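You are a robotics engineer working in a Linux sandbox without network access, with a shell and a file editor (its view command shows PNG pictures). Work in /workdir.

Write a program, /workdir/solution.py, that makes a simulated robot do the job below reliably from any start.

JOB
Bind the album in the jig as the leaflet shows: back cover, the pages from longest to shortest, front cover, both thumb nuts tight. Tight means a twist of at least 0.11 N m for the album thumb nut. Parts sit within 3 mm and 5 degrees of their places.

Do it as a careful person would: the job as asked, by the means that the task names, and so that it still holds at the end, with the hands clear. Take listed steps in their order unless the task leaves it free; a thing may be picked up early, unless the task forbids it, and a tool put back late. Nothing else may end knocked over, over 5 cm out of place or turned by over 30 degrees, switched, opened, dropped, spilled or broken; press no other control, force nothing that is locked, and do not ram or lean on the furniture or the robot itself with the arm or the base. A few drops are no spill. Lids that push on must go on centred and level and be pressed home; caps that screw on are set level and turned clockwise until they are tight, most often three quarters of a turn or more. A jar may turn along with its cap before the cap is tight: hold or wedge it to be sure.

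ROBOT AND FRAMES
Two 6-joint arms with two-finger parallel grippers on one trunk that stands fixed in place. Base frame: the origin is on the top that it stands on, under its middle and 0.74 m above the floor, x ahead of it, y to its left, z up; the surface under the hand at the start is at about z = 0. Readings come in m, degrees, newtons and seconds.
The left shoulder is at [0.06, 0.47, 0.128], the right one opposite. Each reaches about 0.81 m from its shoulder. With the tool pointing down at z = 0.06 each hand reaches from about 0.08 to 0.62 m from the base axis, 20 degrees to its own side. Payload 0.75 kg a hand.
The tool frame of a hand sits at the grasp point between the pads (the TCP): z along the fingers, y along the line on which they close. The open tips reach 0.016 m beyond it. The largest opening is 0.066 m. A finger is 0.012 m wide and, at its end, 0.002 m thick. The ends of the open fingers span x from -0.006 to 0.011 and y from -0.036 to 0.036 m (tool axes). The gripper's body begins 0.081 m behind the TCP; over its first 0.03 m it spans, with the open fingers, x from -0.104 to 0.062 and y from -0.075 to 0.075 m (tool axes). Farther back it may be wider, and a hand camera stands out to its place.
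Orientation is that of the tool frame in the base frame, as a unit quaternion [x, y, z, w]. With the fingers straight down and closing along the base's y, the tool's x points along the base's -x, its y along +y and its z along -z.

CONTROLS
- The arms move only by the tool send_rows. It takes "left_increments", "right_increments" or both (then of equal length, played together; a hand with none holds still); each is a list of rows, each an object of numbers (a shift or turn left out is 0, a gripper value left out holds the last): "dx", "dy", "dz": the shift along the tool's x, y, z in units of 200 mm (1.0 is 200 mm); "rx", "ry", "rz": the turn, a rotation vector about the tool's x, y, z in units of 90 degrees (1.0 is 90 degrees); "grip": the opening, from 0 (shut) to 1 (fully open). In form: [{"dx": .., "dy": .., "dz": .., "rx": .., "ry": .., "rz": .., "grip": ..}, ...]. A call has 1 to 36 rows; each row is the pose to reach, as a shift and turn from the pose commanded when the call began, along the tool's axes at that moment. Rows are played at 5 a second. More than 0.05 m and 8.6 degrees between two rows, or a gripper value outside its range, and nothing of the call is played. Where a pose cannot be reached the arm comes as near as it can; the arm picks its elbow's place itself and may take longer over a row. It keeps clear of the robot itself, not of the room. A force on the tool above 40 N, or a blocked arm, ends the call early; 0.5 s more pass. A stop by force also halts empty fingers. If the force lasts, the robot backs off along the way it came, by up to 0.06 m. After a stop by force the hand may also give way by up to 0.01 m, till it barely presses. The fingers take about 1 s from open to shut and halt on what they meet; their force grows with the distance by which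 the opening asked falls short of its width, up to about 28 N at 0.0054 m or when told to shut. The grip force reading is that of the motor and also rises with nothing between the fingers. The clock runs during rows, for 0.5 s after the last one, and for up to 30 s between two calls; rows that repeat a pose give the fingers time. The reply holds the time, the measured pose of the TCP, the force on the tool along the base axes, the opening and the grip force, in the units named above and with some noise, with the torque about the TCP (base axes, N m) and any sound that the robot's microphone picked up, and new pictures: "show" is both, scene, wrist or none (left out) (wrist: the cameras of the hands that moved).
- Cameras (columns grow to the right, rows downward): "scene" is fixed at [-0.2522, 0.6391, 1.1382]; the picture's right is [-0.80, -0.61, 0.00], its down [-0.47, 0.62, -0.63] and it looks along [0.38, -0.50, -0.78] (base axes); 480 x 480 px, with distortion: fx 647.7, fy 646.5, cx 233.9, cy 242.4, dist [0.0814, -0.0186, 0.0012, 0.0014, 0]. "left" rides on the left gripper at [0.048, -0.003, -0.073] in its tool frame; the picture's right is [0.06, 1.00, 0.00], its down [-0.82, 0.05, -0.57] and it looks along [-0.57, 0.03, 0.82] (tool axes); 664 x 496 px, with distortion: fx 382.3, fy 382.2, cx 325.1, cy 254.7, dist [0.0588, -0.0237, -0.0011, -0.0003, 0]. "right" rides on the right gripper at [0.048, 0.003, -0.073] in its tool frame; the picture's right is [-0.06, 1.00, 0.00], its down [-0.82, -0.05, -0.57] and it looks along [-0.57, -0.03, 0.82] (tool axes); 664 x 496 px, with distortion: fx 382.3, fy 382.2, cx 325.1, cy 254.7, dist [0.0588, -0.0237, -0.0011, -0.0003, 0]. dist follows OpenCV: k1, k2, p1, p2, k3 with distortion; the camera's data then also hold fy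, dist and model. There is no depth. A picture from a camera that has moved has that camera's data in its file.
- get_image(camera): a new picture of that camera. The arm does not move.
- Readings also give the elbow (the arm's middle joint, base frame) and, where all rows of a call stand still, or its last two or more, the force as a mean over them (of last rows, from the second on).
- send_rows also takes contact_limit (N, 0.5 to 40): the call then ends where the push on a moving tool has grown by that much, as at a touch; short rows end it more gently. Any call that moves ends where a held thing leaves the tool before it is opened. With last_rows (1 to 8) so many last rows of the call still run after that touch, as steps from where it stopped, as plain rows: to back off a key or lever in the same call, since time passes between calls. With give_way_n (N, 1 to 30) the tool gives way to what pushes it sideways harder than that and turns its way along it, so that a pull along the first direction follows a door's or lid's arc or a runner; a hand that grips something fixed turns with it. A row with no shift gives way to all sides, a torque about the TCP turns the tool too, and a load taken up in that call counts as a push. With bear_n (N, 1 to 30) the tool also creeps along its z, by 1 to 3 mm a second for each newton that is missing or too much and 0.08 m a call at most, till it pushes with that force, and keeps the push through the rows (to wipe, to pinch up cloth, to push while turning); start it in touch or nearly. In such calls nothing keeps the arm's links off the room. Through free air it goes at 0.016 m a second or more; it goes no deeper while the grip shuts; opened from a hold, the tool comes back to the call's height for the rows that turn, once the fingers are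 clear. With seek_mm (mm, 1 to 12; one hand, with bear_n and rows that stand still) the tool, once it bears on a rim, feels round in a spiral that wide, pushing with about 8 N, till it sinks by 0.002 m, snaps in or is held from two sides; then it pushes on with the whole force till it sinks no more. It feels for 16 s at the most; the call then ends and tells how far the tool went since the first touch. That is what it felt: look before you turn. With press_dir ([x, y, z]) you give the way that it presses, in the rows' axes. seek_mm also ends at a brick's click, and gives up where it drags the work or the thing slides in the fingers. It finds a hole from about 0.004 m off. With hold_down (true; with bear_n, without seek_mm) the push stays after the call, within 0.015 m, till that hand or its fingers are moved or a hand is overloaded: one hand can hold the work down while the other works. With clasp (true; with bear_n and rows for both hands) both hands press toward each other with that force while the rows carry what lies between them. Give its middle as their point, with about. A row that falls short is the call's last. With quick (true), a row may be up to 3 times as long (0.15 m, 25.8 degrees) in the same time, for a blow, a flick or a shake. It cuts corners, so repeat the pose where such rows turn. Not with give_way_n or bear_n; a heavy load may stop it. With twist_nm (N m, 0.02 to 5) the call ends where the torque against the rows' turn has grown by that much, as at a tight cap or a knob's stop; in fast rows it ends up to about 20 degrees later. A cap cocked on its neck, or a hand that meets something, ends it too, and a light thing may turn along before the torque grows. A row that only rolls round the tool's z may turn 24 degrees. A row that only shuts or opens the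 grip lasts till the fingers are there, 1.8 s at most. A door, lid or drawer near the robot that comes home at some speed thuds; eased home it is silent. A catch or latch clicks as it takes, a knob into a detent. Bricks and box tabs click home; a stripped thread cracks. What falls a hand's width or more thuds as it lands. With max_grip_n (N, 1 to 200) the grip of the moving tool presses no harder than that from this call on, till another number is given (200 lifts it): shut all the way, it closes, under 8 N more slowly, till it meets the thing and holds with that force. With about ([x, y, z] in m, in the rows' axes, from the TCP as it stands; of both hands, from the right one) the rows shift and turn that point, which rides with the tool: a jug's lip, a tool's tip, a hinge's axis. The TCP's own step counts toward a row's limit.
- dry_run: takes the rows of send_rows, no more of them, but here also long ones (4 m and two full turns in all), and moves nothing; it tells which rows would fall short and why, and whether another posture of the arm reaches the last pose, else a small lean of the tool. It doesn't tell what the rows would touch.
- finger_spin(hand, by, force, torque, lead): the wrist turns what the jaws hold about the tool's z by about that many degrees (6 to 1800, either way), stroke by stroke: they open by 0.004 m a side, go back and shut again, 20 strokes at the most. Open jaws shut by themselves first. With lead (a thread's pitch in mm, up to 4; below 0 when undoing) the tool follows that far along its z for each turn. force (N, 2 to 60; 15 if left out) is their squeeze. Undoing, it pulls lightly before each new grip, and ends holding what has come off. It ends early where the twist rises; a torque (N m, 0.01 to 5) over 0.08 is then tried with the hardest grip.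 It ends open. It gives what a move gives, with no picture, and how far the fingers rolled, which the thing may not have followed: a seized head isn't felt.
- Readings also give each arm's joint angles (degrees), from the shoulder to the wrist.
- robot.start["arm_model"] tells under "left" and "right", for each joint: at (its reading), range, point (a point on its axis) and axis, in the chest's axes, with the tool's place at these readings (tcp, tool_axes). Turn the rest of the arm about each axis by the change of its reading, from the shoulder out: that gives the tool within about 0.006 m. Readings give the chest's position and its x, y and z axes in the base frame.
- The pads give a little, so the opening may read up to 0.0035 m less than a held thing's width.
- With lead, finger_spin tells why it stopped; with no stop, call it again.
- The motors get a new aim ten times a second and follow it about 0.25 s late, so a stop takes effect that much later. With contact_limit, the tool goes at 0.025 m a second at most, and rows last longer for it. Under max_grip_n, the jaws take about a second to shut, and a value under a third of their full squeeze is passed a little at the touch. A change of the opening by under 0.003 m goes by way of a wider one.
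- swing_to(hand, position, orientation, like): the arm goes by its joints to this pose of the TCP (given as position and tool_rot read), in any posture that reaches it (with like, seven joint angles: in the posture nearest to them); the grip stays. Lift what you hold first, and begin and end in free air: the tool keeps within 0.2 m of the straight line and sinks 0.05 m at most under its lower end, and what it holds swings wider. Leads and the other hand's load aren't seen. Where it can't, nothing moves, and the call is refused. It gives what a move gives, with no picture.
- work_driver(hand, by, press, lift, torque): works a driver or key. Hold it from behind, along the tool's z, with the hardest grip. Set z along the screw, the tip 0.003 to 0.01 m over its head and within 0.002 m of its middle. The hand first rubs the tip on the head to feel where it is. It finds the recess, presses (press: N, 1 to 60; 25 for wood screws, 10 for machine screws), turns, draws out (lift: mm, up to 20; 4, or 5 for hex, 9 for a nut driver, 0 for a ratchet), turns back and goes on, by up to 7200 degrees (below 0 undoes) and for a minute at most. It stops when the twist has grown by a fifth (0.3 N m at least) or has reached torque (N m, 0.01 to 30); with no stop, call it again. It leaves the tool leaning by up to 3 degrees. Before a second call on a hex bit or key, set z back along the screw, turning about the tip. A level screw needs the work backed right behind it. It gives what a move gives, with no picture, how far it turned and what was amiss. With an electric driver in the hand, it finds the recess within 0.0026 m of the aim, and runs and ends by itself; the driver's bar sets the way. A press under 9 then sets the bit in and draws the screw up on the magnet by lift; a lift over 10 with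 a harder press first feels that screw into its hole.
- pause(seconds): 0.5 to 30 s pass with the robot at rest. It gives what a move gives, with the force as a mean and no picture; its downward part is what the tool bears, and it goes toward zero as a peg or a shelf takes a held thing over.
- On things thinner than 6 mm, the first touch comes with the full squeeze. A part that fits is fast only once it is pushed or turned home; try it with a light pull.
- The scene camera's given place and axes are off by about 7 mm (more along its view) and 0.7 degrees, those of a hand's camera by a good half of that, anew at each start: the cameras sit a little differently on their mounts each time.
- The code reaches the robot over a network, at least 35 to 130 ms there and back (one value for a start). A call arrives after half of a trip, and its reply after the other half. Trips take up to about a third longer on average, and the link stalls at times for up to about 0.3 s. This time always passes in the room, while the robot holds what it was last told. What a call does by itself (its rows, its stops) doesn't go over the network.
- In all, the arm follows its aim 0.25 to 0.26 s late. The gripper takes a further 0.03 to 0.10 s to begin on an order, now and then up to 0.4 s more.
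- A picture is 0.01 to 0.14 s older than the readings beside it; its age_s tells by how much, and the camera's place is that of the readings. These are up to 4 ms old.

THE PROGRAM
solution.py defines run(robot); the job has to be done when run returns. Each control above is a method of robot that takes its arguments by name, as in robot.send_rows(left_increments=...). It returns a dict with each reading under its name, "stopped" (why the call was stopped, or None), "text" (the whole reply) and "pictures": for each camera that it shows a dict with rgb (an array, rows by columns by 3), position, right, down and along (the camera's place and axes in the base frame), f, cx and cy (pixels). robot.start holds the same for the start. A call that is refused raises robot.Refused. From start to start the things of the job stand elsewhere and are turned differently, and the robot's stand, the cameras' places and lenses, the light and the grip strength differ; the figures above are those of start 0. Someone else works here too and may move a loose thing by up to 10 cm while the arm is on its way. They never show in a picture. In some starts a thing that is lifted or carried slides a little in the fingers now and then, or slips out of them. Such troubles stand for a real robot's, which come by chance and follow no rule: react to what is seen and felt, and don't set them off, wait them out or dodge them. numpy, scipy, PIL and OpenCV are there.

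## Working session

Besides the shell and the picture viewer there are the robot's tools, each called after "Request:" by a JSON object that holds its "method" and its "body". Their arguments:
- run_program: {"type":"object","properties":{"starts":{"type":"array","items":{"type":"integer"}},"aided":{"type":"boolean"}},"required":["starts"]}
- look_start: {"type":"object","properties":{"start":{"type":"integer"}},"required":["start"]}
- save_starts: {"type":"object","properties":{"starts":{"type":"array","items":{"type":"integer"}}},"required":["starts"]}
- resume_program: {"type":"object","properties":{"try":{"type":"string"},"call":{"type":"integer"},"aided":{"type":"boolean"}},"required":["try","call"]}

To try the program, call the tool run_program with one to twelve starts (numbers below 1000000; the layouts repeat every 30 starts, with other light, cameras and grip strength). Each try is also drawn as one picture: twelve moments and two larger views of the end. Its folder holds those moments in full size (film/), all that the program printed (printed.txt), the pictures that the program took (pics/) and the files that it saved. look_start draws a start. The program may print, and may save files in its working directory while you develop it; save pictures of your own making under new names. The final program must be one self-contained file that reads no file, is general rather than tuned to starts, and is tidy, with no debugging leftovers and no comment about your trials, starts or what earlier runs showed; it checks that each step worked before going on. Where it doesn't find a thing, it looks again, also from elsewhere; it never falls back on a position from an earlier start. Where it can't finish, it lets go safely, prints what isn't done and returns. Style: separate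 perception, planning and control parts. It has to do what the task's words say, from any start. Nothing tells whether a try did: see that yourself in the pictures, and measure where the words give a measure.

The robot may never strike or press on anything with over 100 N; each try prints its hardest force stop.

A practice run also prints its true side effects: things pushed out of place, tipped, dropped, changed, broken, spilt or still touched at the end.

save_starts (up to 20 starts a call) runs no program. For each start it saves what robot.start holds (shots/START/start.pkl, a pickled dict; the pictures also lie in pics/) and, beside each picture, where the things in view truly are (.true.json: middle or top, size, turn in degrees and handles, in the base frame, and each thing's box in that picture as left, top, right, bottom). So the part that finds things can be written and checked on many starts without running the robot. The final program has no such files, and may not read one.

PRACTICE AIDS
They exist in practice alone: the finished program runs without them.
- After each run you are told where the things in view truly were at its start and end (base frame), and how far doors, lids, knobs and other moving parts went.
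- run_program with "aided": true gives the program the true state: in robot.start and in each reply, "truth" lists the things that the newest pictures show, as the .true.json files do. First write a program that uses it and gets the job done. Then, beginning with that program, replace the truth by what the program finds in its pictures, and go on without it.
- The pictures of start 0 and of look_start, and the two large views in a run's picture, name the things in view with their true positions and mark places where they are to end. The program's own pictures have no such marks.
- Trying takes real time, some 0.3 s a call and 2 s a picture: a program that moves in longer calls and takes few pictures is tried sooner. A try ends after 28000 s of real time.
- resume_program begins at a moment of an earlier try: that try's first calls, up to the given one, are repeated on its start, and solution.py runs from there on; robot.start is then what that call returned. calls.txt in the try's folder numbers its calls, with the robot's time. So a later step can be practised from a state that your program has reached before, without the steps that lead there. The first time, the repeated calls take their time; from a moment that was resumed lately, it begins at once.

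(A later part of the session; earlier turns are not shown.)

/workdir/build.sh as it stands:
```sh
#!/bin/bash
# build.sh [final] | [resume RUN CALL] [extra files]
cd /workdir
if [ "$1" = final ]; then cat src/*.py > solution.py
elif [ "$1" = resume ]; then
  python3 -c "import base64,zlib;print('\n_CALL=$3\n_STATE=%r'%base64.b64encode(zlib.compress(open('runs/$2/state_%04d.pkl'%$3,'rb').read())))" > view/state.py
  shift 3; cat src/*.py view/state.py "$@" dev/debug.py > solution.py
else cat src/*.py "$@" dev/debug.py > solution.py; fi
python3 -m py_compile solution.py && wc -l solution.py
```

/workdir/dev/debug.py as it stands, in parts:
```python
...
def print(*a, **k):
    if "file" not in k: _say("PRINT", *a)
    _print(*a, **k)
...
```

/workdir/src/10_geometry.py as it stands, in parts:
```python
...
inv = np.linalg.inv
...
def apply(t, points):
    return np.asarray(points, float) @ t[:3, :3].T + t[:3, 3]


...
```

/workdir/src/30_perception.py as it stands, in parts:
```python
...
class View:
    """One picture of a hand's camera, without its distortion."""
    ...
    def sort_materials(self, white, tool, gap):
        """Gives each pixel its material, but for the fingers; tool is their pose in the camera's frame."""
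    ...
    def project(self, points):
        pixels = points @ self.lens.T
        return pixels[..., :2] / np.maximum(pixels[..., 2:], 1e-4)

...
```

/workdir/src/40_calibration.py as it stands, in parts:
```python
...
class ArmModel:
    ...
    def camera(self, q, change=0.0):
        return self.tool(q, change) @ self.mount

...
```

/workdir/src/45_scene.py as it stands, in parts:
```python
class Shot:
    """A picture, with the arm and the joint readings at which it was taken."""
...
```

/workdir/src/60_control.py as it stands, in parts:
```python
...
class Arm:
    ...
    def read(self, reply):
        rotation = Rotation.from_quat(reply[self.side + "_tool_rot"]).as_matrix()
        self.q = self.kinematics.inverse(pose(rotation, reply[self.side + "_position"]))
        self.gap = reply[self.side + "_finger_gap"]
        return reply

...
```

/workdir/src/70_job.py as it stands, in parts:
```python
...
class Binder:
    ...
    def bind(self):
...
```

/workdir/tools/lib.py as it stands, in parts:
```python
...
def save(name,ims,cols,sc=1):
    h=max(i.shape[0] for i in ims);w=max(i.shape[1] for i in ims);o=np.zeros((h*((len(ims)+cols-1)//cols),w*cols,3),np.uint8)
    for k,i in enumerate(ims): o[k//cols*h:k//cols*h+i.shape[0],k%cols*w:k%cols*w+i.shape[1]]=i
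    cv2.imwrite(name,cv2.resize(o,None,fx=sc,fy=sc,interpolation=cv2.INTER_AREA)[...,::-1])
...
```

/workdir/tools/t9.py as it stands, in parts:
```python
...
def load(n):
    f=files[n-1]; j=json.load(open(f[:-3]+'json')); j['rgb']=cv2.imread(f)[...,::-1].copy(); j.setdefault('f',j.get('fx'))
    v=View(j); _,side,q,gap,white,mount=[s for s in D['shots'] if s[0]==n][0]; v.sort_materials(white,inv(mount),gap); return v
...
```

View /workdir/runs/015_start19/film.png

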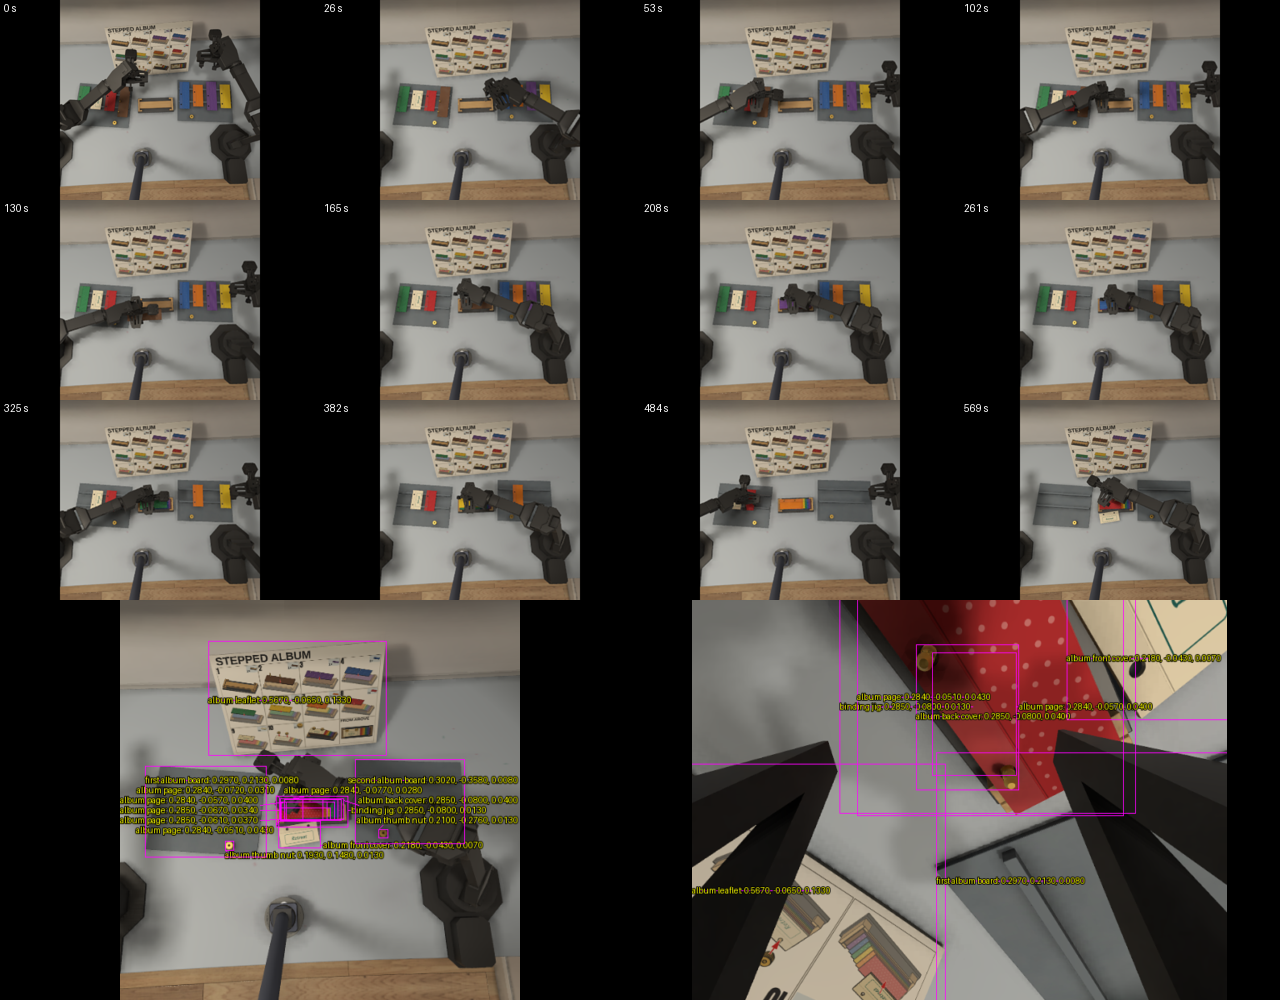

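```bash
cd /workdir/runs/015_start19; ls . film pics; head -30 log.txt | cut -c1-200; tail -30 calls.txt
```

```text
.:
calls.txt
dbg.pkl
film
film.png
fit_001.jpg
log.txt
pics
printed.txt
solution.py
state_0376.pkl
state_0380.pkl

film:
00_0s.png
01_26s.png
02_53s.png
03_102s.png
04_130s.png
05_165s.png
06_208s.png
07_261s.png
08_325s.png
09_382s.png
10_484s.png
11_569s.png

pics:
417_left.json
417_left.png
422_right.json
422_right.png
[  0.0 c376 p0] STEP first thumb nut
[564.3 c377 p0]   move l to [280. 470. 200. 180.   0.] err [-10.35   4.33  -1.64   1.67  -0.45  -1.35] F [-1.6, -1.4, -1.1]
[568.3 c378 p0]   move r to [ 308.99  -55.29  115.   -122.16    0.  ] err [ 4.21  2.6  -9.48  1.2   0.22  0.27] F [-4.4, -8.5, -1.0]
[569.3 c380 p1]   find front cover pic 1 False
[569.3 c380 p1]     fit front cover 0.04 5/114 d [-0.92  4.22 -2.44 -0.4  -0.62  3.56] sd [0.27 0.21 0.81 0.95 0.94 0.28]
[569.3 c380 p1]     fit front cover 0.33 17/58 d [ 4.54  2.67 -0.14  0.01  0.11  1.  ] sd [2.2  2.08 1.54 0.99 0.67 0.88]
[569.3 c380 p1]   noticed [] misfits []
[569.3 c380 p1] PRINT the front cover is not seen where it was
[569.3 c380 p1] STEP first thumb nut
[569.3 c380 p1] Traceback (most recent call last):
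  File "solution.py", line 1495, in run
    try: _run(_Robot(robot))
         ~~~~^^^^^^^^^^^^^^^
  File "solution.py", line 1492, in _run
    b.bind()
    ~~~~~~^^
  File "solution.py", line 1342, in bind
    self.fasten(part) if part.is_round else self.stack(part)
    ~~~~~~~~~~~^^^^^^
  File "solution.py", line 1415, in new
    r = old(self, *a, **k)
  File "solution.py", line 1369, in _fasten
    grip = plan_nut(self.models, nut, target())
                                      ~~~~~~^^
  File "solution.py", line 1368, in <lambda>
    target = lambda: np.r_[scene.post_tips()[k][:2], nut.seat]
                           ~~~~~~~~~~~~~~~^^
  File "solution.py", line 818, in post_tips
    return apply(album.pose, [(x, y, BED_TOP + POST_TOP - album.seat) for x, y in album.posts])
  File "solution.py", line 51, in apply
351 530.7 s get_image
352 532.4 s send_rows
353 536.7 s send_rows
354 537.7 s pause
355 537.8 s get_image
356 539.7 s send_rows
357 540.9 s send_rows
358 542.0 s send_rows
359 543.2 s send_rows
360 544.2 s pause
361 544.2 s get_image
362 545.4 s send_rows
363 546.4 s send_rows
364 547.7 s send_rows
365 548.7 s send_rows
366 549.8 s send_rows
367 550.8 s send_rows
368 551.7 s send_rows
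369 552.8 s pause
370 552.8 s get_image
371 553.8 s send_rows
372 555.0 s send_rows
373 556.8 s send_rows
374 558.5 s send_rows
375 559.5 s pause
376 559.6 s get_image
377 564.3 s send_rows
378 568.3 s send_rows
379 569.3 s pause
380 569.4 s get_image
```

```bash
cd /workdir && cat > dev/patch1.py <<'EOF'


def _patch(b):
    s = b.scene
    s.album = s.sheets[6]; s.things.insert(0, s.album); s.sheets[7].under = []; s.sheets[7].posts = np.zeros((0, 2)); s.sheets[7].landmark.floor = None
    b.to_do = [s.sheets[7]] + s.nuts
EOF
python3 - <<'EOF'
s=open('/workdir/dev/debug.py').read()
s=s.replace("""        b.bind()
""","""        if "_patch" in globals(): _patch(b)
        b.bind()
""")
open('/workdir/dev/debug.py','w').write(s)
EOF
./build.sh resume 014_start19 376 dev/nut_test.py dev/patch1.py
```

```text
1506 solution.py
```

Request:
{"method": "resume_program", "body": {"try": "014_start19", "call": 376}}

```text
start 19: the program ran to its end; ended at 569 s after 4 calls; force stops 0; side effects: none; picture: runs/016_start19/film.png
truly, at the start (base frame, m): binding jig middle [0.285, -0.08, 0.013], turned -90.0 degrees; album back cover middle [0.31, 0.097, 0.034], turned -6.0 degrees; album page middle [0.324, -0.398, 0.018], turned -4.0 degrees; album page middle [0.334, -0.246, 0.018], turned -4.0 degrees; album page middle [0.335, 0.323, 0.018], turned -6.0 degrees; album page middle [0.319, -0.473, 0.018], turned -4.0 degrees; album page middle [0.329, -0.322, 0.018], turned -4.0 degrees; album page middle [0.318, 0.172, 0.018], turned -6.0 degrees; album front cover middle [0.326, 0.248, 0.018], turned -6.0 degrees; album thumb nut middle [0.193, 0.148, 0.013], turned -96.0 degrees; album thumb nut middle [0.21, -0.276, 0.013], turned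 -94.0 degrees; second album board middle [0.302, -0.358, 0.008], turned -94.0 degrees; album leaflet middle [0.567, -0.065, 0.133], turned -87.0 degrees; first album board middle [0.297, 0.213, 0.008], turned -96.0 degrees
truly, at the end (base frame, m): binding jig middle [0.285, -0.08, 0.013], turned -90.0 degrees; album back cover middle [0.285, -0.08, 0.04], turned -90.0 degrees; album page middle [0.284, -0.077, 0.028], turned -89.0 degrees; album page middle [0.284, -0.072, 0.031], turned -90.0 degrees; album page middle [0.285, -0.067, 0.034], turned -89.0 degrees; album page middle [0.285, -0.061, 0.037], turned -90.0 degrees; album page middle [0.284, -0.057, 0.04], turned -91.0 degrees; album page middle [0.284, -0.051, 0.043], turned -90.0 degrees; album front cover middle [0.218, -0.043, 0.007], turned -83.0 degrees; album thumb nut middle [0.193, 0.148, 0.013], turned -96.0 degrees; album thumb nut middle [0.21, -0.276, 0.013], turned -94.0 degrees; album leaflet middle [0.567, -0.065, 0.133], turned -87.0 degrees; first album board middle [0.297, 0.213, 0.008], turned -96.0 degrees; second album board middle [0.302, -0.358, 0.008], turned -94.0 degrees
the front cover is not seen where it was
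n _fasten
    grip = plan_nut(self.models, nut, target())
                                      ~~~~~~^^
  File "solution.py", line 1368, in <lambda>
    target = lambda: np.r_[scene.post_tips()[k][:2], nut.seat]
                           ~~~~~~~~~~~~~~~^^
  File "solution.py", line 818, in post_tips
    return apply(album.pose, [(x, y, BED_TOP + POST_TOP - album.seat) for x, y in album.posts])
  File "solution.py", line 51, in apply
    return np.asarray(points, float) @ t[:3, :3].T + t[:3, 3]
                                       ~^^^^^^^^
TypeError: 'NoneType' object is not subscriptable
```

```bash
cd /workdir; tail -22 solution.py | head -14; grep -n "_patch" solution.py; head -5 runs/016_start19/log.txt; grep -n "_patch" runs/016_start19/solution.py
```

```text
_m.Binder = Binder; Binder.__module__ = "sol"
def _dump(s):
    r = s.arms["left"].robot
    for a in s.arms.values(): a.robot = None
    _pk.dump(s, open("state_%04d.pkl" % _D["calls"], "wb"))
    for a in s.arms.values(): a.robot = r
for _n in ("stack", "fasten"): _wrap(Binder, _n, None, lambda s, part: (_dump(s), _say("STEP", part.name)))
_run = run
if "_STATE" in globals():
    def _run(robot):
        import base64, zlib
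        b = _D["binder"] = _pk.loads(zlib.decompress(base64.b64decode(_STATE))); _D["calls"] = _CALL; _D["last"] = robot.start
        for a in b.arms.values(): a.robot = robot
        if "_patch" in globals(): _patch(b)
1399:def _patch(b):
1498:        if "_patch" in globals(): _patch(b)
[  0.0 c376 p0] STEP front cover
[  0.0 c376 p0] STEP first thumb nut
[564.4 c377 p0]   move l to [280. 470. 200. 180.   0.] err [-10.63   4.64  -1.62   1.56  -0.32  -1.12] F [-1.7, -0.8, -1.9]
[568.4 c378 p0]   move r to [ 308.99  -55.31  115.   -122.16    0.  ] err [ 3.41  3.22 -9.78  1.3   0.28  0.53] F [-4.6, -7.5, -1.3]
[569.4 c380 p1]   find front cover pic 1 False
1399:def _patch(b):
1498:        if "_patch" in globals(): _patch(b)
```

```bash
cd /workdir && sed -i 's/s.sheets\[7\].landmark.floor = None/s.sheets[7].lose()/' dev/patch1.py && ./build.sh resume 014_start19 376 dev/nut_test.py dev/patch1.py
```

```text
1506 solution.py
```

Request:
{"method": "resume_program", "body": {"try": "014_start19", "call": 376}}

```text
start 19: the program ran to its end; ended at 761 s after 169 calls; force stops 5, the hardest at 57 N; side effects: none; picture: runs/017_start19/film.png
truly, at the start (base frame, m): binding jig middle [0.285, -0.08, 0.013], turned -90.0 degrees; album back cover middle [0.31, 0.097, 0.034], turned -6.0 degrees; album page middle [0.324, -0.398, 0.018], turned -4.0 degrees; album page middle [0.334, -0.246, 0.018], turned -4.0 degrees; album page middle [0.335, 0.323, 0.018], turned -6.0 degrees; album page middle [0.319, -0.473, 0.018], turned -4.0 degrees; album page middle [0.329, -0.322, 0.018], turned -4.0 degrees; album page middle [0.318, 0.172, 0.018], turned -6.0 degrees; album front cover middle [0.326, 0.248, 0.018], turned -6.0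 degrees; album thumb nut middle [0.193, 0.148, 0.013], turned -96.0 degrees; album thumb nut middle [0.21, -0.276, 0.013], turned -94.0 degrees; second album board middle [0.302, -0.358, 0.008], turned -94.0 degrees; album leaflet middle [0.567, -0.065, 0.133], turned -87.0 degrees; first album board middle [0.297, 0.213, 0.008], turned -96.0 degrees
truly, at the end (base frame, m): binding jig middle [0.285, -0.08, 0.013], turned -90.0 degrees; album back cover middle [0.285, -0.08, 0.04], turned -90.0 degrees; album page middle [0.284, -0.077, 0.028], turned -90.0 degrees; album page middle [0.284, -0.072, 0.031], turned -90.0 degrees; album page middle [0.285, -0.068, 0.034], turned -90.0 degrees; album page middle [0.285, -0.062, 0.037], turned -90.0 degrees; album page middle [0.284, -0.057, 0.04], turned -90.0 degrees; album page middle [0.284, -0.052, 0.043], turned -90.0 degrees; album front cover middle [0.284, -0.047, 0.046], turned -90.0 degrees; album thumb nut middle [0.193, 0.148, 0.013], turned -96.0 degrees; album thumb nut middle [0.211, -0.275, 0.013], turned -94.0 degrees; second album board middle [0.303, -0.357, 0.008], turned -94.0 degrees; first album board middle [0.297, 0.213, 0.008], turned -96.0 degrees
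the first thumb nut is not seen where it was
the right arm stopped: stopped in row 2 (right hand): the force on the tool passed its limit at 47 N (the readings are from after the stop); the commanded pose is now the measured one
the right arm stopped: stopped in row 3 (right hand): the force on the tool passed its limit at 50 N (the readings are from after the stop); the commanded pose is now the measured one
the first thumb nut is not seen where it was
the right arm stopped: stopped in row 3 (right hand): the force on the tool passed its limit at 57 N (the readings are from after the stop); the commanded pose is now the measured one
the right arm stopped: stopped in row 3 (right hand): the force on the tool passed its limit at 47 N (the readings are from after the stop); the commanded pose is now the measured one
the right arm stopped: stopped in row 2 (right hand): the force on the tool passed its limit at 48 N (the readings are from after the stop); the commanded pose is now the measured one
not done: first thumb nut, second thumb nut
```

```bash
cd /workdir/runs/017_start19 && grep -v -E "fit (purple|blue|orange|yellow|green) page" log.txt | cut -c1-190 | sed -n '1,125p'
```

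```text
[  0.0 c376 p0] STEP front cover
[564.4 c377 p0]   move l to [280. 470. 200. 180.   0.] err [-9.55  4.41 -1.63  1.67 -0.67 -1.34] F [2.4, -0.7, -0.2]
[567.9 c378 p0]   move r to [ 261.42  -97.68  170.   -118.4     0.  ] err [ 3.47  4.12 -7.29  1.13  0.37  0.29] F [-3.3, -6.5, -1.7]
[569.0 c380 p1]   find front cover pic 1 [221.11 -41.32   3.93 -83.     9.76]
[572.0 c381 p1]   move r to [313.69 -53.47 115.   -90.27   0.  ] err [ 2.39 -1.23  3.62 -0.22 -0.27  0.06] F [-5.4, -7.3, -1.5]
[573.1 c383 p2]   find second thumb nut pic 2 False
[573.1 c383 p2]   posts [ 0.33 -0.2   0.37 -0.05]
[573.1 c383 p2]     fit red page 0.96 104/109 d [ 0.67 -0.98 -0.51  0.29 -0.03 -0.18] sd [0.22 0.05 0.24 0.42 0.24 0.08]
[573.1 c383 p2]     fit front cover 1.00 34/33 d [ 0.64  0.27  0.73  0.38 -0.85  0.58] sd [1.08 1.55 2.18 1.11 1.74 1.52]
[573.1 c383 p2]     fit second thumb nut 0.21 6/33 d [-4.54  6.23  3.21 -0.35 -0.17 -0.21] sd [0.77 2.31 1.48 0.94 0.98 2.96]
[573.1 c383 p2]     fit second thumb nut 0.56 15/27 d [-1.48  3.72 -1.12 -1.15 -0.21  0.  ] sd [1.37 3.13 1.93 0.82 0.87 1.  ]
[573.1 c383 p2]     fit second thumb nut 0.46 11/27 d [-3.24  0.33  1.28 -0.58 -0.23 -0.  ] sd [1.77 4.23 2.66 0.9  0.89 1.  ]
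[573.1 c383 p2]     fit post 0.90 18/20 d [-0.35 -0.13 -0.    0.   -0.   -0.  ] sd [0.12 0.08 0.1  0.1  0.1  0.1 ]
[573.1 c383 p2]     fit post 0.54 14/26 d [ 0.55  0.39 -0.   -0.01  0.   -0.  ] sd [0.09 0.07 0.1  0.1  0.1  0.1 ]
[573.1 c383 p2]   noticed [('red page', array([287.79, -49.99,  41.67, -90.46,   0.01]))] misfits [1.38 0.91]
[573.1 c383 p2] PICK front cover right [221.07 -41.44   4.13 -83.02   9.76] grip [  -0.    -0.   -12.5   -0.    -0.  -180. ] cost 0.0 lean 0
[575.9 c384 p2]   move r to [218.95 -41.44  96.8  -83.02   9.76] err [-0.36 -2.18 -5.53 -0.13  0.75 -0.34] F [3.2, 9.3, -0.2]
[577.0 c386 p3]   posts [ 0.33 -0.2   0.37 -0.05]
[577.0 c386 p3]     fit red page 1.00 101/102 d [ 0.03 -0.52 -0.27  0.36 -0.72 -0.58] sd [0.18 0.29 0.36 0.28 0.52 0.44]
[577.0 c386 p3]     fit front cover 0.92 109/118 d [0.59 0.3  0.57 0.42 0.08 0.01] sd [0.14 0.04 0.22 0.55 0.28 0.08]
[577.0 c386 p3]   noticed [('red page', array([287.77, -50.07,  41.66, -90.45,   0.02]))] misfits [2.6  0.77]
[578.9 c387 p3]   move r to [219.19 -41.72  44.96 -82.99  10.02] err [ 2.13  1.97  4.65 -0.12 -0.49 -0.56] F [-1.0, 0.7, 2.8]
[579.9 c389 p4]   posts [ 0.33 -0.2   0.37 -0.05]
[579.9 c389 p4]     fit red page 0.92 45/50 d [ 0.57  0.58 -0.29  0.09 -0.07 -0.13] sd [2.2  1.1  1.6  0.8  0.89 0.61]
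[579.9 c389 p4]     fit front cover 0.99 149/150 d [ 0.01  0.08  0.21 -0.1  -0.15 -0.01] sd [0.12 0.04 0.11 0.37 0.17 0.06]
[579.9 c389 p4]   noticed [('red page', array([288.04, -50.25,  41.64, -90.48,   0.02]))] misfits [1.74 0.58]
[581.4 c390 p4]   move r to [219.27 -41.65  42.98 -82.99  10.04] err [ 0.64  0.73 -0.48  0.09 -0.09 -0.03] F [1.3, -0.4, 3.1]
[582.3 c391 p4]   move r to [219.27 -41.65  36.29 -82.99  10.04] err [-0.58  0.45  0.4   0.09 -0.1  -0.12] F [1.3, 0.7, 3.6]
[583.5 c392 p4]   move r to [219.27 -41.65  30.07 -82.99  10.04] err [-1.2   0.75  3.62  0.1  -0.43 -0.17] F [-1.4, 1.3, 7.4]
[584.4 c393 p4]   move r to [219.27 -41.65  30.07 -82.99  10.04] err [-2.51 -0.15 -2.19 -0.06 -0.46 -0.42] F [-1.5, 1.8, 5.1]
[584.4 c393 p4]   lowered, left -2.2
[585.3 c394 p4]   move r to [219.27 -41.65  26.38 -82.99  10.04] err [-2.69  0.26 -0.12 -0.32 -0.18  0.13] F [-6.2, -8.5, 2.7]
[586.3 c395 p4]   move r to [219.27 -41.65  24.76 -82.99  10.04] err [-2.78  0.66  1.2  -0.41 -0.09  0.28] F [-6.8, -8.8, 4.6]
[587.2 c396 p4]   move r to [219.27 -41.65  24.46 -82.99  10.04] err [-3.17  2.25  0.62 -0.64 -0.51  0.25] F [-7.7, -7.1, 4.9]
[588.4 c397 p4]   move r to [219.27 -41.65  45.07 -82.99  10.04] err [ 3.36 -1.07 -4.48  0.09 -0.06  0.29] F [-1.1, 3.4, -3.6]
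[589.9 c398 p4]   move r to [219.27 -41.65  35.33 -82.99  10.04] err [ 2.33 -1.26  1.06  0.25 -0.22  0.3 ] F [-0.9, 0.2, 4.1]
[591.1 c399 p4]   move r to [219.27 -41.65  30.07 -82.99  10.04] err [-1.5  -1.33 -0.62  0.07  0.09  0.27] F [-3.1, 0.8, 3.7]
[591.1 c399 p4]   lowered, left -0.6
[592.0 c400 p4]   move r to [219.27 -41.65  27.96 -82.99  10.04] err [-2.08  0.47  0.09 -0.26  0.24  0.26] F [-7.0, -9.0, 2.0]
[593.0 c401 p4]   move r to [219.27 -41.65  26.55 -82.99  10.04] err [-1.88  1.27  1.41 -0.19  0.22  0.91] F [-8.5, -10.7, 3.5]
[593.9 c402 p4]   move r to [219.27 -41.65  26.45 -82.99  10.04] err [-2.09  1.56  0.4  -0.25  0.03 -0.21] F [-6.1, -0.1, 8.0]
[594.9 c403 p4]   move r to [219.27 -41.65  25.36 -82.99  10.04] err [-2.31  1.66  0.71 -0.15 -0.24 -0.6 ] F [-6.8, 3.2, 9.1]
[595.8 c404 p4]   move r to [219.27 -41.65  24.57 -82.99  10.04] err [-2.61  1.85  0.31 -0.22 -0.49 -0.58] F [-7.9, 4.7, 8.9]
[597.1 c405 p4]   move r to [219.27 -41.65  45.07 -82.99  10.04] err [ 4.31 -1.09 -1.87 -0.46 -0.18  0.14] F [-4.7, 2.6, -3.6]
[598.6 c406 p4]   move r to [219.27 -41.65  36.64 -82.99  10.04] err [ 2.35 -1.88  0.57  0.04 -0.67 -0.14] F [-2.5, 2.3, 2.0]
[599.8 c407 p4]   move r to [219.27 -41.65  33.64 -82.99  10.04] err [ 1.35 -2.23 -0.42 -0.13  0.93  0.68] F [-6.2, -8.6, 3.1]
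[600.9 c408 p4]   move r to [219.27 -41.65  30.07 -82.99  10.04] err [-0.37 -0.44 -0.32 -0.18  0.34  0.41] F [-4.1, -0.9, 4.4]
[600.9 c408 p4]   lowered, left -0.3
[602.1 c409 p4]   move r to [219.27 -41.65  23.41 -82.99  10.04] err [-2.91  0.26  0.55 -0.23 -0.3  -0.27] F [-6.1, -3.1, 5.7]
[603.2 c410 p4]   move r to [219.27 -41.65  17.07 -82.99  10.04] err [-3.31  1.16  5.5  -0.23 -0.46 -0.26] F [-8.5, -6.0, 12.9]
[604.2 c411 p4]   move r to [219.27 -41.65  17.07 -82.99  10.04] err [-3.21  1.16  5.5  -0.22 -0.63 -0.32] F [-10.3, -5.9, 21.8]
[604.2 c411 p4]   lowered, left 5.5
[605.8 c412 p4]   opening r 0 -> 0.0549 32.6
[607.1 c413 p4]   move r to [220.66 -38.41  42.11 -82.54  10.08] err [  3.79  -2.32 -11.71  -0.42   0.6    0.44] F [-2.8, 1.2, -4.1]
[608.2 c415 p5]     fit front cover 0.99 133/135 d [ 0.14 -0.09  1.15  0.23 -0.31  0.02] sd [0.1  0.04 0.07 0.23 0.1  0.06]
[608.2 c415 p5]   held True [  1.48   0.23 -17.33   1.47  -0.7  179.69]
[610.5 c416 p5]   move r to [224.74 -40.63 103.74 -83.16   9.8 ] err [ 6.99 -3.73 -2.25  0.18  0.43  0.83] F [0.1, 0.0, -5.4]
[612.3 c417 p5]   move r to [252.08 -59.43 102.33 -90.04   1.04] err [ 0.39  1.38  2.92  0.13 -0.35 -0.08] F [-3.1, -7.0, -0.4]
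[613.3 c419 p6]     fit front cover 0.96 129/135 d [-0.   -0.03 -0.   -0.06  0.05  0.07] sd [0.1  0.04 0.07 0.23 0.1  0.05]
[613.3 c419 p6]   held True [  1.49   0.24 -17.34   1.4   -0.6  179.77]
[613.3 c419 p6]   posts [ 0.33 -0.2   0.37 -0.05]
[613.3 c419 p6]     fit red page 0.92 34/37 d [ 1.11 -0.69  0.17 -0.02 -0.21  0.89] sd [0.21 0.47 0.93 0.81 0.59 0.35]
[613.3 c419 p6]     fit post 0.67 16/24 d [-0.79  0.66  0.01 -0.01 -0.    0.  ] sd [0.07 0.09 0.1  0.1  0.1  0.1 ]
[613.3 c419 p6]   noticed [('red page', array([287.92, -50.5 ,  41.65, -90.29,   0.02]))] misfits [4.92]
[614.8 c420 p6]   move r to [288.05 -44.4  101.54 -89.93   0.97] err [ 0.18  0.1   0.28  0.03 -0.46  0.21] F [-4.5, -7.3, -2.6]
[616.2 c421 p6]   move r to [288.05 -44.4   97.05 -89.93   0.97] err [ 0.19  1.1  -0.66 -0.37 -0.37 -0.44] F [-0.4, 0.8, 3.0]
[617.1 c422 p6]   move r to [288.05 -44.4   91.96 -89.93   0.97] err [ 0.1  -1.69 -1.3  -0.53 -0.04 -0.44] F [-0.2, 2.0, 1.9]
[618.1 c423 p6]   move r to [288.05 -44.4   87.54 -89.93   0.97] err [-0.4  -1.97 -0.39 -0.52  0.28  0.04] F [-0.7, -3.3, 1.8]
[618.1 c423 p6]   lowered, left -0.4
[619.1 c425 p7]     fit front cover 0.96 129/135 d [ 0.03 -0.   -0.01  0.01  0.04 -0.02] sd [0.1  0.04 0.07 0.23 0.1  0.05]
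[619.1 c425 p7]   held True [  1.53   0.25 -17.35   1.33  -0.61 179.75]
[620.2 c426 p7]   move r to [288.06 -44.36  82.55 -89.91   0.94] err [ 0.26  0.6   0.42  0.04  0.15 -0.11] F [-1.2, -2.4, 2.7]
[620.2 c426 p7]   lowered, left 0.4
[621.2 c427 p7]   move r to [288.06 -44.36  78.   -89.91   0.94] err [ 0.86  1.6   1.39  0.12 -0.1  -0.12] F [1.3, 1.1, 2.5]
[622.1 c428 p7]   move r to [288.06 -44.36  75.6  -89.91   0.94] err [-0.55 -0.68 -1.95  0.2   0.3  -0.12] F [5.2, 7.7, -0.5]
[623.3 c429 p7]   move r to [288.06 -44.36  70.85 -89.91   0.94] err [-0.66 -0.38 -0.07  0.44 -0.11 -0.13] F [2.3, 3.2, 2.0]
[624.2 c430 p7]   move r to [288.06 -44.36  68.05 -89.91   0.94] err [-0.65 -0.38  2.43  0.36 -0.18 -0.13] F [-1.3, -1.1, 2.1]
[625.1 c431 p7]   move r to [288.06 -44.36  68.05 -89.91   0.94] err [-0.23 -0.28 -0.88  0.12 -0.1   0.2 ] F [0.5, 1.2, 2.9]
[625.1 c431 p7]   lowered, left -0.9
[626.2 c433 p8]     fit front cover 0.89 119/135 d [ 0.12 -0.17  0.42  0.09 -0.39 -0.18] sd [0.11 0.04 0.08 0.23 0.11 0.06]
[626.2 c433 p8]   held True [  1.54   0.44 -16.94   1.95  -0.75 179.57]
[627.3 c434 p8]   move r to [288.25 -44.35  62.62 -89.74   1.33] err [-0.33 -0.38  0.75  0.21  0.29  0.37] F [0.0, 0.8, 2.6]
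[627.3 c434 p8]   lowered, left 0.7
[628.5 c435 p8]   opening r 66 -> 0.0657 0.0
[630.4 c436 p8]   move r to [288.52 -45.14 115.   -90.11   0.89] err [ 1.5   1.03 -0.71 -0.23  0.41 -0.13] F [0.6, -0.4, -3.3]
[631.5 c438 p9]     fit front cover 0.99 123/125 d [ 0.27  0.04 -0.36  0.35 -0.06 -0.1 ] sd [0.13 0.04 0.16 0.48 0.25 0.08]
[631.5 c438 p9]   check_at True
[631.5 c438 p9] STEP first thumb nut
[633.7 c439 p9]   move r to [ 307.37  -56.39  115.   -122.04    0.  ] err [-2.04  0.36 -2.08 -0.47 -0.28 -0.55] F [5.3, 8.9, -1.0]
[634.8 c441 p10]   posts [-0.86  0.22 -0.76 -0.04]
[634.8 c441 p10]     fit front cover 0.99 113/114 d [ 0.14 -0.12 -0.29  0.17 -0.08 -0.04] sd [0.09 0.04 0.18 0.64 0.24 0.1 ]
[634.8 c441 p10]     fit post 0.94 16/17 d [-0.55  0.31  0.   -0.   -0.   -0.  ] sd [0.11 0.08 0.1  0.1  0.1  0.1 ]
[634.8 c441 p10]     fit post 0.89 16/16 d [-0.45 -0.05 -0.01 -0.    0.    0.  ] sd [0.08 0.09 0.1  0.1  0.1  0.1 ]
[634.8 c441 p10]   noticed [('front cover', array([287.74, -46.35,  44.68, -90.27,   0.  ]))] misfits [0.78]
[634.8 c441 p10] PICK first thumb nut right [ 213. -275.    6.    0.    0.] grip [ -0.    0.  -19.5   0.    0.    0. ] cost 0.0 lean 0
[637.6 c442 p10]   move r to [ 213.  -275.    96.8 -128.1    0. ] err [ 0.09  1.8   4.02 -0.62 -1.34  0.27] F [2.5, 4.9, 0.3]
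[638.6 c444 p11]   posts [-0.86  0.22  1.04 -0.78]
[638.6 c444 p11]     fit front cover 0.97 67/68 d [ 2.02 -1.53  0.62 -0.23 -0.82 -1.08] sd [1.66 0.69 0.75 0.49 0.42 0.45]
[638.6 c444 p11]     fit first thumb nut 0.93 41/34 d [ 1.71  1.49 -5.34  0.31 -0.8   9.9 ] sd [0.38 0.3  1.55 0.85 0.82 1.95]
[638.6 c444 p11]     fit post 1.00 13/14 d [ 2.   -0.89 -0.08  0.01  0.02  0.  ] sd [0.33 0.2  0.1  0.1  0.1  0.1 ]
[638.6 c444 p11]   noticed [('front cover', array([287.54, -46.33,  44.68, -90.36,   0.01]))] misfits [3.05 1.56]
[640.5 c445 p11]   move r to [ 213.37 -274.6    53.49 -128.11    0.  ] err [ 1.2  -0.13 -0.46  0.25  0.22  0.69] F [1.0, 0.3, 2.5]
[641.6 c447 p12]     fit first thumb nut 0.58 29/50 d [ 0.27 -0.01 -2.29 -0.18  0.52 -0.22] sd [0.25 0.18 0.41 0.78 0.84 2.91]
[641.6 c447 p12]   noticed [] misfits []
[641.6 c447 p12] PRINT the first thumb nut is not seen where it was
[641.6 c447 p12] STEP first thumb nut
[643.5 c448 p12]   move r to [ 214.48 -274.93   96.8  -128.8     0.38] err [-2.16  1.77  0.37 -0.21 -0.61  0.04] F [-0.1, 1.0, -4.1]
[646.0 c449 p12]   move r to [ 306.81  -56.96  115.   -122.02    0.  ] err [ 4.27 -4.4  -1.99  0.32  0.4  -0.  ] F [-4.8, -7.3, -0.7]
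[647.1 c451 p13]   posts [-0.85  0.16 -0.43 -0.02]
[647.1 c451 p13]     fit front cover 0.99 113/114 d [-0.09 -0.05 -0.44  0.24  0.06  0.11] sd [0.08 0.05 0.16 0.7  0.26 0.09]
[647.1 c451 p13]     fit post 0.88 15/17 d [ 0.01 -0.06 -0.    0.    0.   -0.  ] sd [0.11 0.08 0.1  0.1  0.1  0.1 ]
[647.1 c451 p13]     fit post 0.89 16/18 d [-1.47  0.75 -0.01 -0.   -0.02 -0.  ] sd [0.08 0.09 0.1  0.1  0.1  0.1 ]
[647.1 c451 p13]   noticed [('front cover', array([287.49, -46.25,  44.68, -90.26,   0.  ]))] misfits [1.1]
[647.1 c451 p13] PICK first thumb nut right [ 213. -275.    6.    0.    0.] grip [ -0.    0.  -19.5   0.    0.    0. ] cost 0.0 lean 0
[649.9 c452 p13]   move r to [ 213.  -275.    96.8 -128.1    0. ] err [-0.02  3.56  0.47  0.2  -0.19 -0.14] F [2.9, 5.3, 0.9]
[651.0 c454 p14]   posts [-0.85  0.16 -0.43 -0.02]
[651.0 c454 p14]     fit front cover 0.96 54/56 d [ 1.85 -0.51  0.67  0.11 -1.18 -1.29] sd [1.84 0.96 1.11 0.65 0.67 0.75]
[651.0 c454 p14]     fit first thumb nut 0.88 35/46 d [ 1.43  1.14 -4.43  0.5  -0.39 -7.63] sd [0.36 0.37 1.5  0.89 0.93 2.12]
[651.0 c454 p14]   noticed [('front cover', array([287.45, -46.27,  44.68, -90.28,   0.01]))] misfits [2.92 1.83]
[652.8 c455 p14]   move r to [ 213.38 -274.77   53.5  -128.14    0.  ] err [ 1.71 -2.48  0.04  0.2   0.08 -0.2 ] F [0.0, 1.0, 3.4]
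[653.8 c457 p15]     fit first thumb nut 0.88 37/50 d [ 1.45  2.99 -7.19  0.05 -0.43  5.37] sd [0.24 0.34 0.93 0.76 0.76 2.63]
[653.8 c457 p15]   noticed [('first thumb nut', array([ 215.81, -271.91,   -2.25,  -12.2 ,    0.  ]))] misfits [0.73]
[655.4 c458 p15]   move r to [ 215.81 -271.91   47.58 -128.17    0.  ] err [ 0.62  1.71  0.54  0.39  0.17 -0.34] F [-2.9, -4.7, 0.8]
[656.5 c459 p15]   move r to [ 215.81 -271.91   42.18 -128.17    0.  ] err [-1.39 -0.58  0.12  0.38  0.18  0.01] F [0.4, 0.6, 2.6]
[657.5 c460 p15]   move r to [ 215.81 -271.91   36.25 -128.17    0.  ] err [-0.38 -0.61 -0.67  0.18  0.08  0.11] F [-1.3, 0.2, 2.6]
```

```bash
cd /workdir && ls runs/017_start19/pics | grep png | tr '\n' ' '; cat tools/lib.py; cat tools/t9.py | head -30; python3 - <<'EOF'
import cv2, numpy as np, glob
ims=[]
for n in (11,12,14,15):
    im=cv2.imread('/workdir/runs/017_start19/fit_%03d.jpg'%n)
    hsv=cv2.cvtColor(im,cv2.COLOR_BGR2HSV)
    m=(abs(hsv[...,0].astype(int)-90)<8)&(hsv[...,1]>200)&(hsv[...,2]>200)
    m[:, :200]=0; m[:,470:]=0; m[330:]=0
    y,x=np.nonzero(m); cy,cx=int(np.median(y)),int(np.median(x))
    cy=max(cy,70)
    ims.append(cv2.resize(im[cy-70:cy+70,cx-70:cx+70],None,fx=4,fy=4,interpolation=cv2.INTER_CUBIC))
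cv2.imwrite('/workdir/view/m.png',np.vstack([np.hstack(ims[:2]),np.hstack(ims[2:])]))
EOF
```

```text
418_left.png 422_right.png 425_right.png 428_right.png 431_right.png 458_right.png 462_right.png 468_right.png 477_right.png 482_right.png 485_right.png 488_right.png 491_right.png 495_right.png 498_right.png 501_right.png 513_right.png 516_right.png 519_right.png 530_right.png 534_right.png 537_right.png 541_right.png 544_right.png 547_right.png 558_right.png 561_right.png 564_right.png 576_right.png 579_right.png 582_right.png import os; os.environ['OMP_NUM_THREADS']=os.environ['OPENBLAS_NUM_THREADS']='1'
import glob,pickle,json,time
for _f in sorted(glob.glob('/workdir/src/*.py')): exec(compile(open(_f).read(),_f,'exec'))
np.set_printoptions(linewidth=200,suppress=True,precision=2)
def reading(r,h): return pose(Rotation.from_quat(r[h+'_tool_rot']).as_matrix(),r[h+'_position'])
def campose(p): return pose(Rotation.from_matrix(np.array([p['right'],p['down'],p['along']]).T).as_matrix(),p['position'])
PAL=np.array([(110,110,110),(255,240,200),(110,60,30),(220,170,100),(140,50,180),(40,80,220),(30,160,60),(255,220,0),(255,120,0),(220,20,20),(0,0,0)],np.uint8)
def labimg(v): return PAL[v.labels]
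def save(name,ims,cols,sc=1):
    h=max(i.shape[0] for i in ims);w=max(i.shape[1] for i in ims);o=np.zeros((h*((len(ims)+cols-1)//cols),w*cols,3),np.uint8)
    for k,i in enumerate(ims): o[k//cols*h:k//cols*h+i.shape[0],k%cols*w:k%cols*w+i.shape[1]]=i
    cv2.imwrite(name,cv2.resize(o,None,fx=sc,fy=sc,interpolation=cv2.INTER_AREA)[...,::-1])
def overlay(v,items,im=None):
    im=np.ascontiguousarray(v.rgb.astype(np.uint8)) if im is None else im
    for th,at,oth in items:
        P,px,n,m,sl=outline(v,th,at,oth)
        if not len(P): continue
        o,ok=find_edges(v,px,n,m,3);o/=sl
        for a,k,e in zip(px,ok,o): cv2.circle(im,tuple((a*16).round().astype(int)),20,(0,255,255) if k and abs(e)<1.5 else (255,0,255),-1,cv2.LINE_AA,4)
        if th.holes:
            for a in find_rims(v,th,at,oth,2)[1]: cv2.circle(im,tuple((a*16).round().astype(int)),14,(255,255,255),-1,cv2.LINE_AA,4)
    return im
exec(open('/workdir/tools/lib.py').read())
import sys
R='runs/012_start19'
D=pickle.load(open(R+'/dbg.pkl','rb'))
files=sorted(f for f in glob.glob(R+'/pics/*.png') if not f.split('/')[-1].startswith('000'))
def load(n):
    f=files[n-1]; j=json.load(open(f[:-3]+'json')); j['rgb']=cv2.imread(f)[...,::-1].copy(); j.setdefault('f',j.get('fx'))
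    v=View(j); _,side,q,gap,white,mount=[s for s in D['shots'] if s[0]==n][0]; v.sort_materials(white,inv(mount),gap); return v
if __name__=='__main__':
    ims=[]
    for n in (17,21,24,28,31,35,38,42,45,49,52,56):
        ims.append(load(n).rgb.astype(np.uint8))
    save('view/m.png',ims,4,0.7)
numpy/_core/fromnumeric.py:3860: RuntimeWarning: Mean of empty slice.
  return _methods._mean(a, axis=axis, dtype=dtype,
numpy/_core/_methods.py:144: RuntimeWarning: invalid value encountered in scalar divide
  ret = ret.dtype.type(ret / rcount)
Traceback (most recent call last):
  File "<stdin>", line 8, in <module>
ValueError: cannot convert float NaN to integer
```

View /workdir/view/m.png

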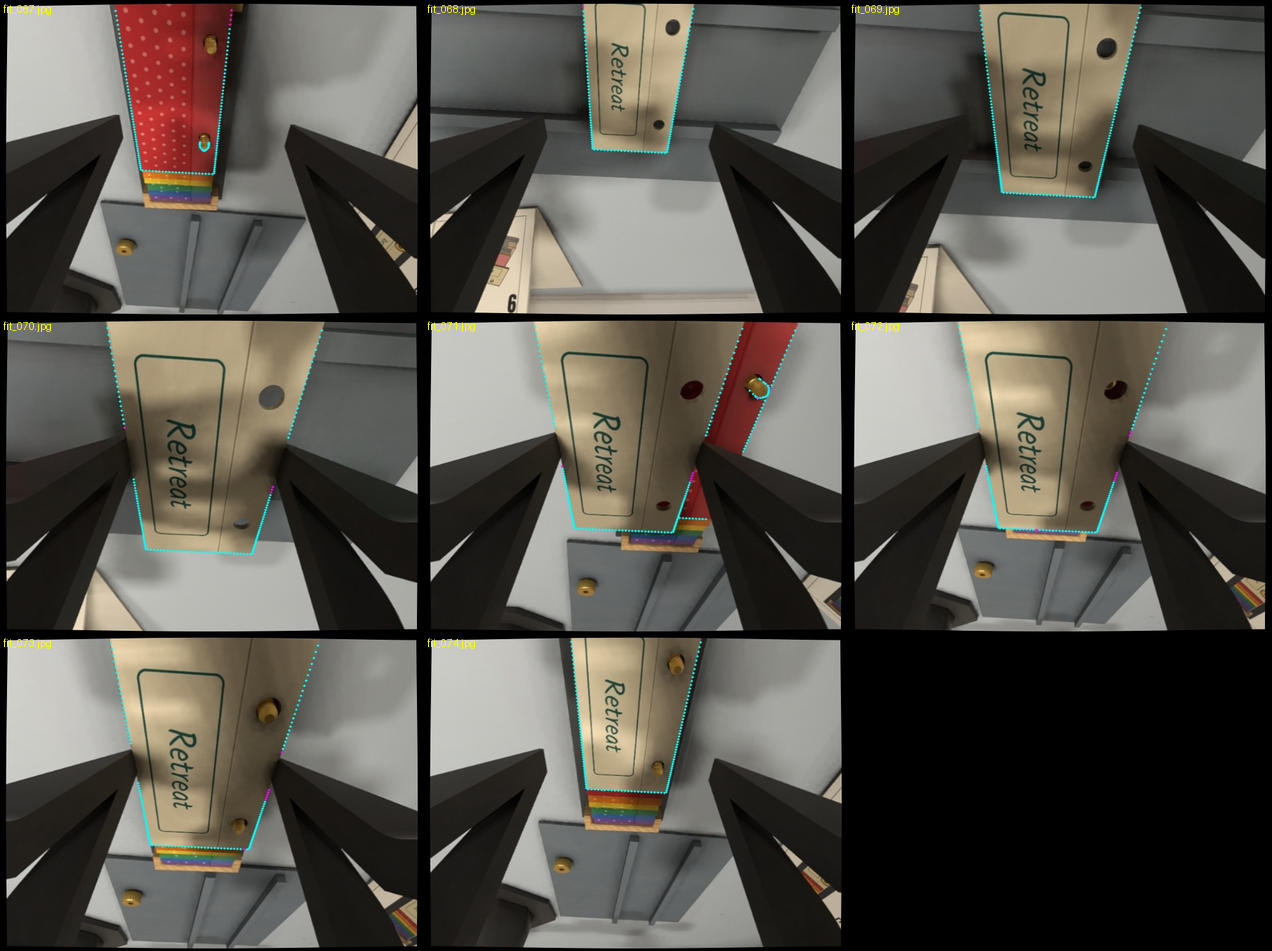

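```bash
cd /workdir && cat >> tools/lib.py <<'EOF'
import sys, types
class _Un(pickle.Unpickler):
    def find_class(s, m, n): return globals()[n] if m == 'sol' else super().find_class(m, n)
class Run:
    def __init__(s, tag):
        s.R = glob.glob('/workdir/runs/%s*' % tag)[0]
        s.D = pickle.load(open(s.R + '/dbg.pkl', 'rb'))
        fs = sorted(glob.glob(s.R + '/pics/*.png'), key=lambda f: int(f.split('/')[-1].split('_')[0]))
        s.files = fs[-s.D['pics']:]
        s.states = sorted(glob.glob(s.R + '/state_*.pkl'))
    def state(s, k=-1): return _Un(open(s.states[k], 'rb')).load()
    def view(s, n):
        f = s.files[n - 1]; j = json.load(open(f[:-3] + 'json')); j['rgb'] = cv2.imread(f)[..., ::-1].copy(); j.setdefault('f', j.get('fx'))
        v = View(j); _, v.side, v.q, v.gap, v.wh, v.mount = [x for x in s.D['shots'] if x[0] == n][0]; v.sort_materials(v.wh, inv(v.mount), v.gap); return v
    def shot(s, n, b=None):
        v = s.view(n); b = b or s.state(); return Shot(b.models[v.side], v.q, v)
def crop(im, c, r, sc):
    im = np.pad(im, ((r, r), (r, r), (0, 0))); x, y = int(c[0]), int(c[1])
    return cv2.resize(im[y:y + 2 * r, x:x + 2 * r], None, fx=sc, fy=sc, interpolation=cv2.INTER_CUBIC)
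EOF
cat > tools/t10.py <<'EOF'
exec(open('/workdir/tools/lib.py').read())
r=Run('017'); b=r.state(); ims=[]
for n in (11,12,15,17,18,21):
    sh=r.shot(n,b); v=sh.view
    c=v.project(apply(inv(sh.camera()),[0.213,-0.275,0.013])); print(n,c)
    ims.append(crop(v.rgb.astype(np.uint8),np.clip(c,0,(660,490)),55,4))
save('view/m.png',ims,3)
EOF
python3 tools/t10.py
```

```text
11 [310.55 112.44]
12 [317.53 165.35]
15 [324.32 169.53]
17 [314.2  127.23]
18 [310.63 162.09]
21 [307.42 176.44]
```

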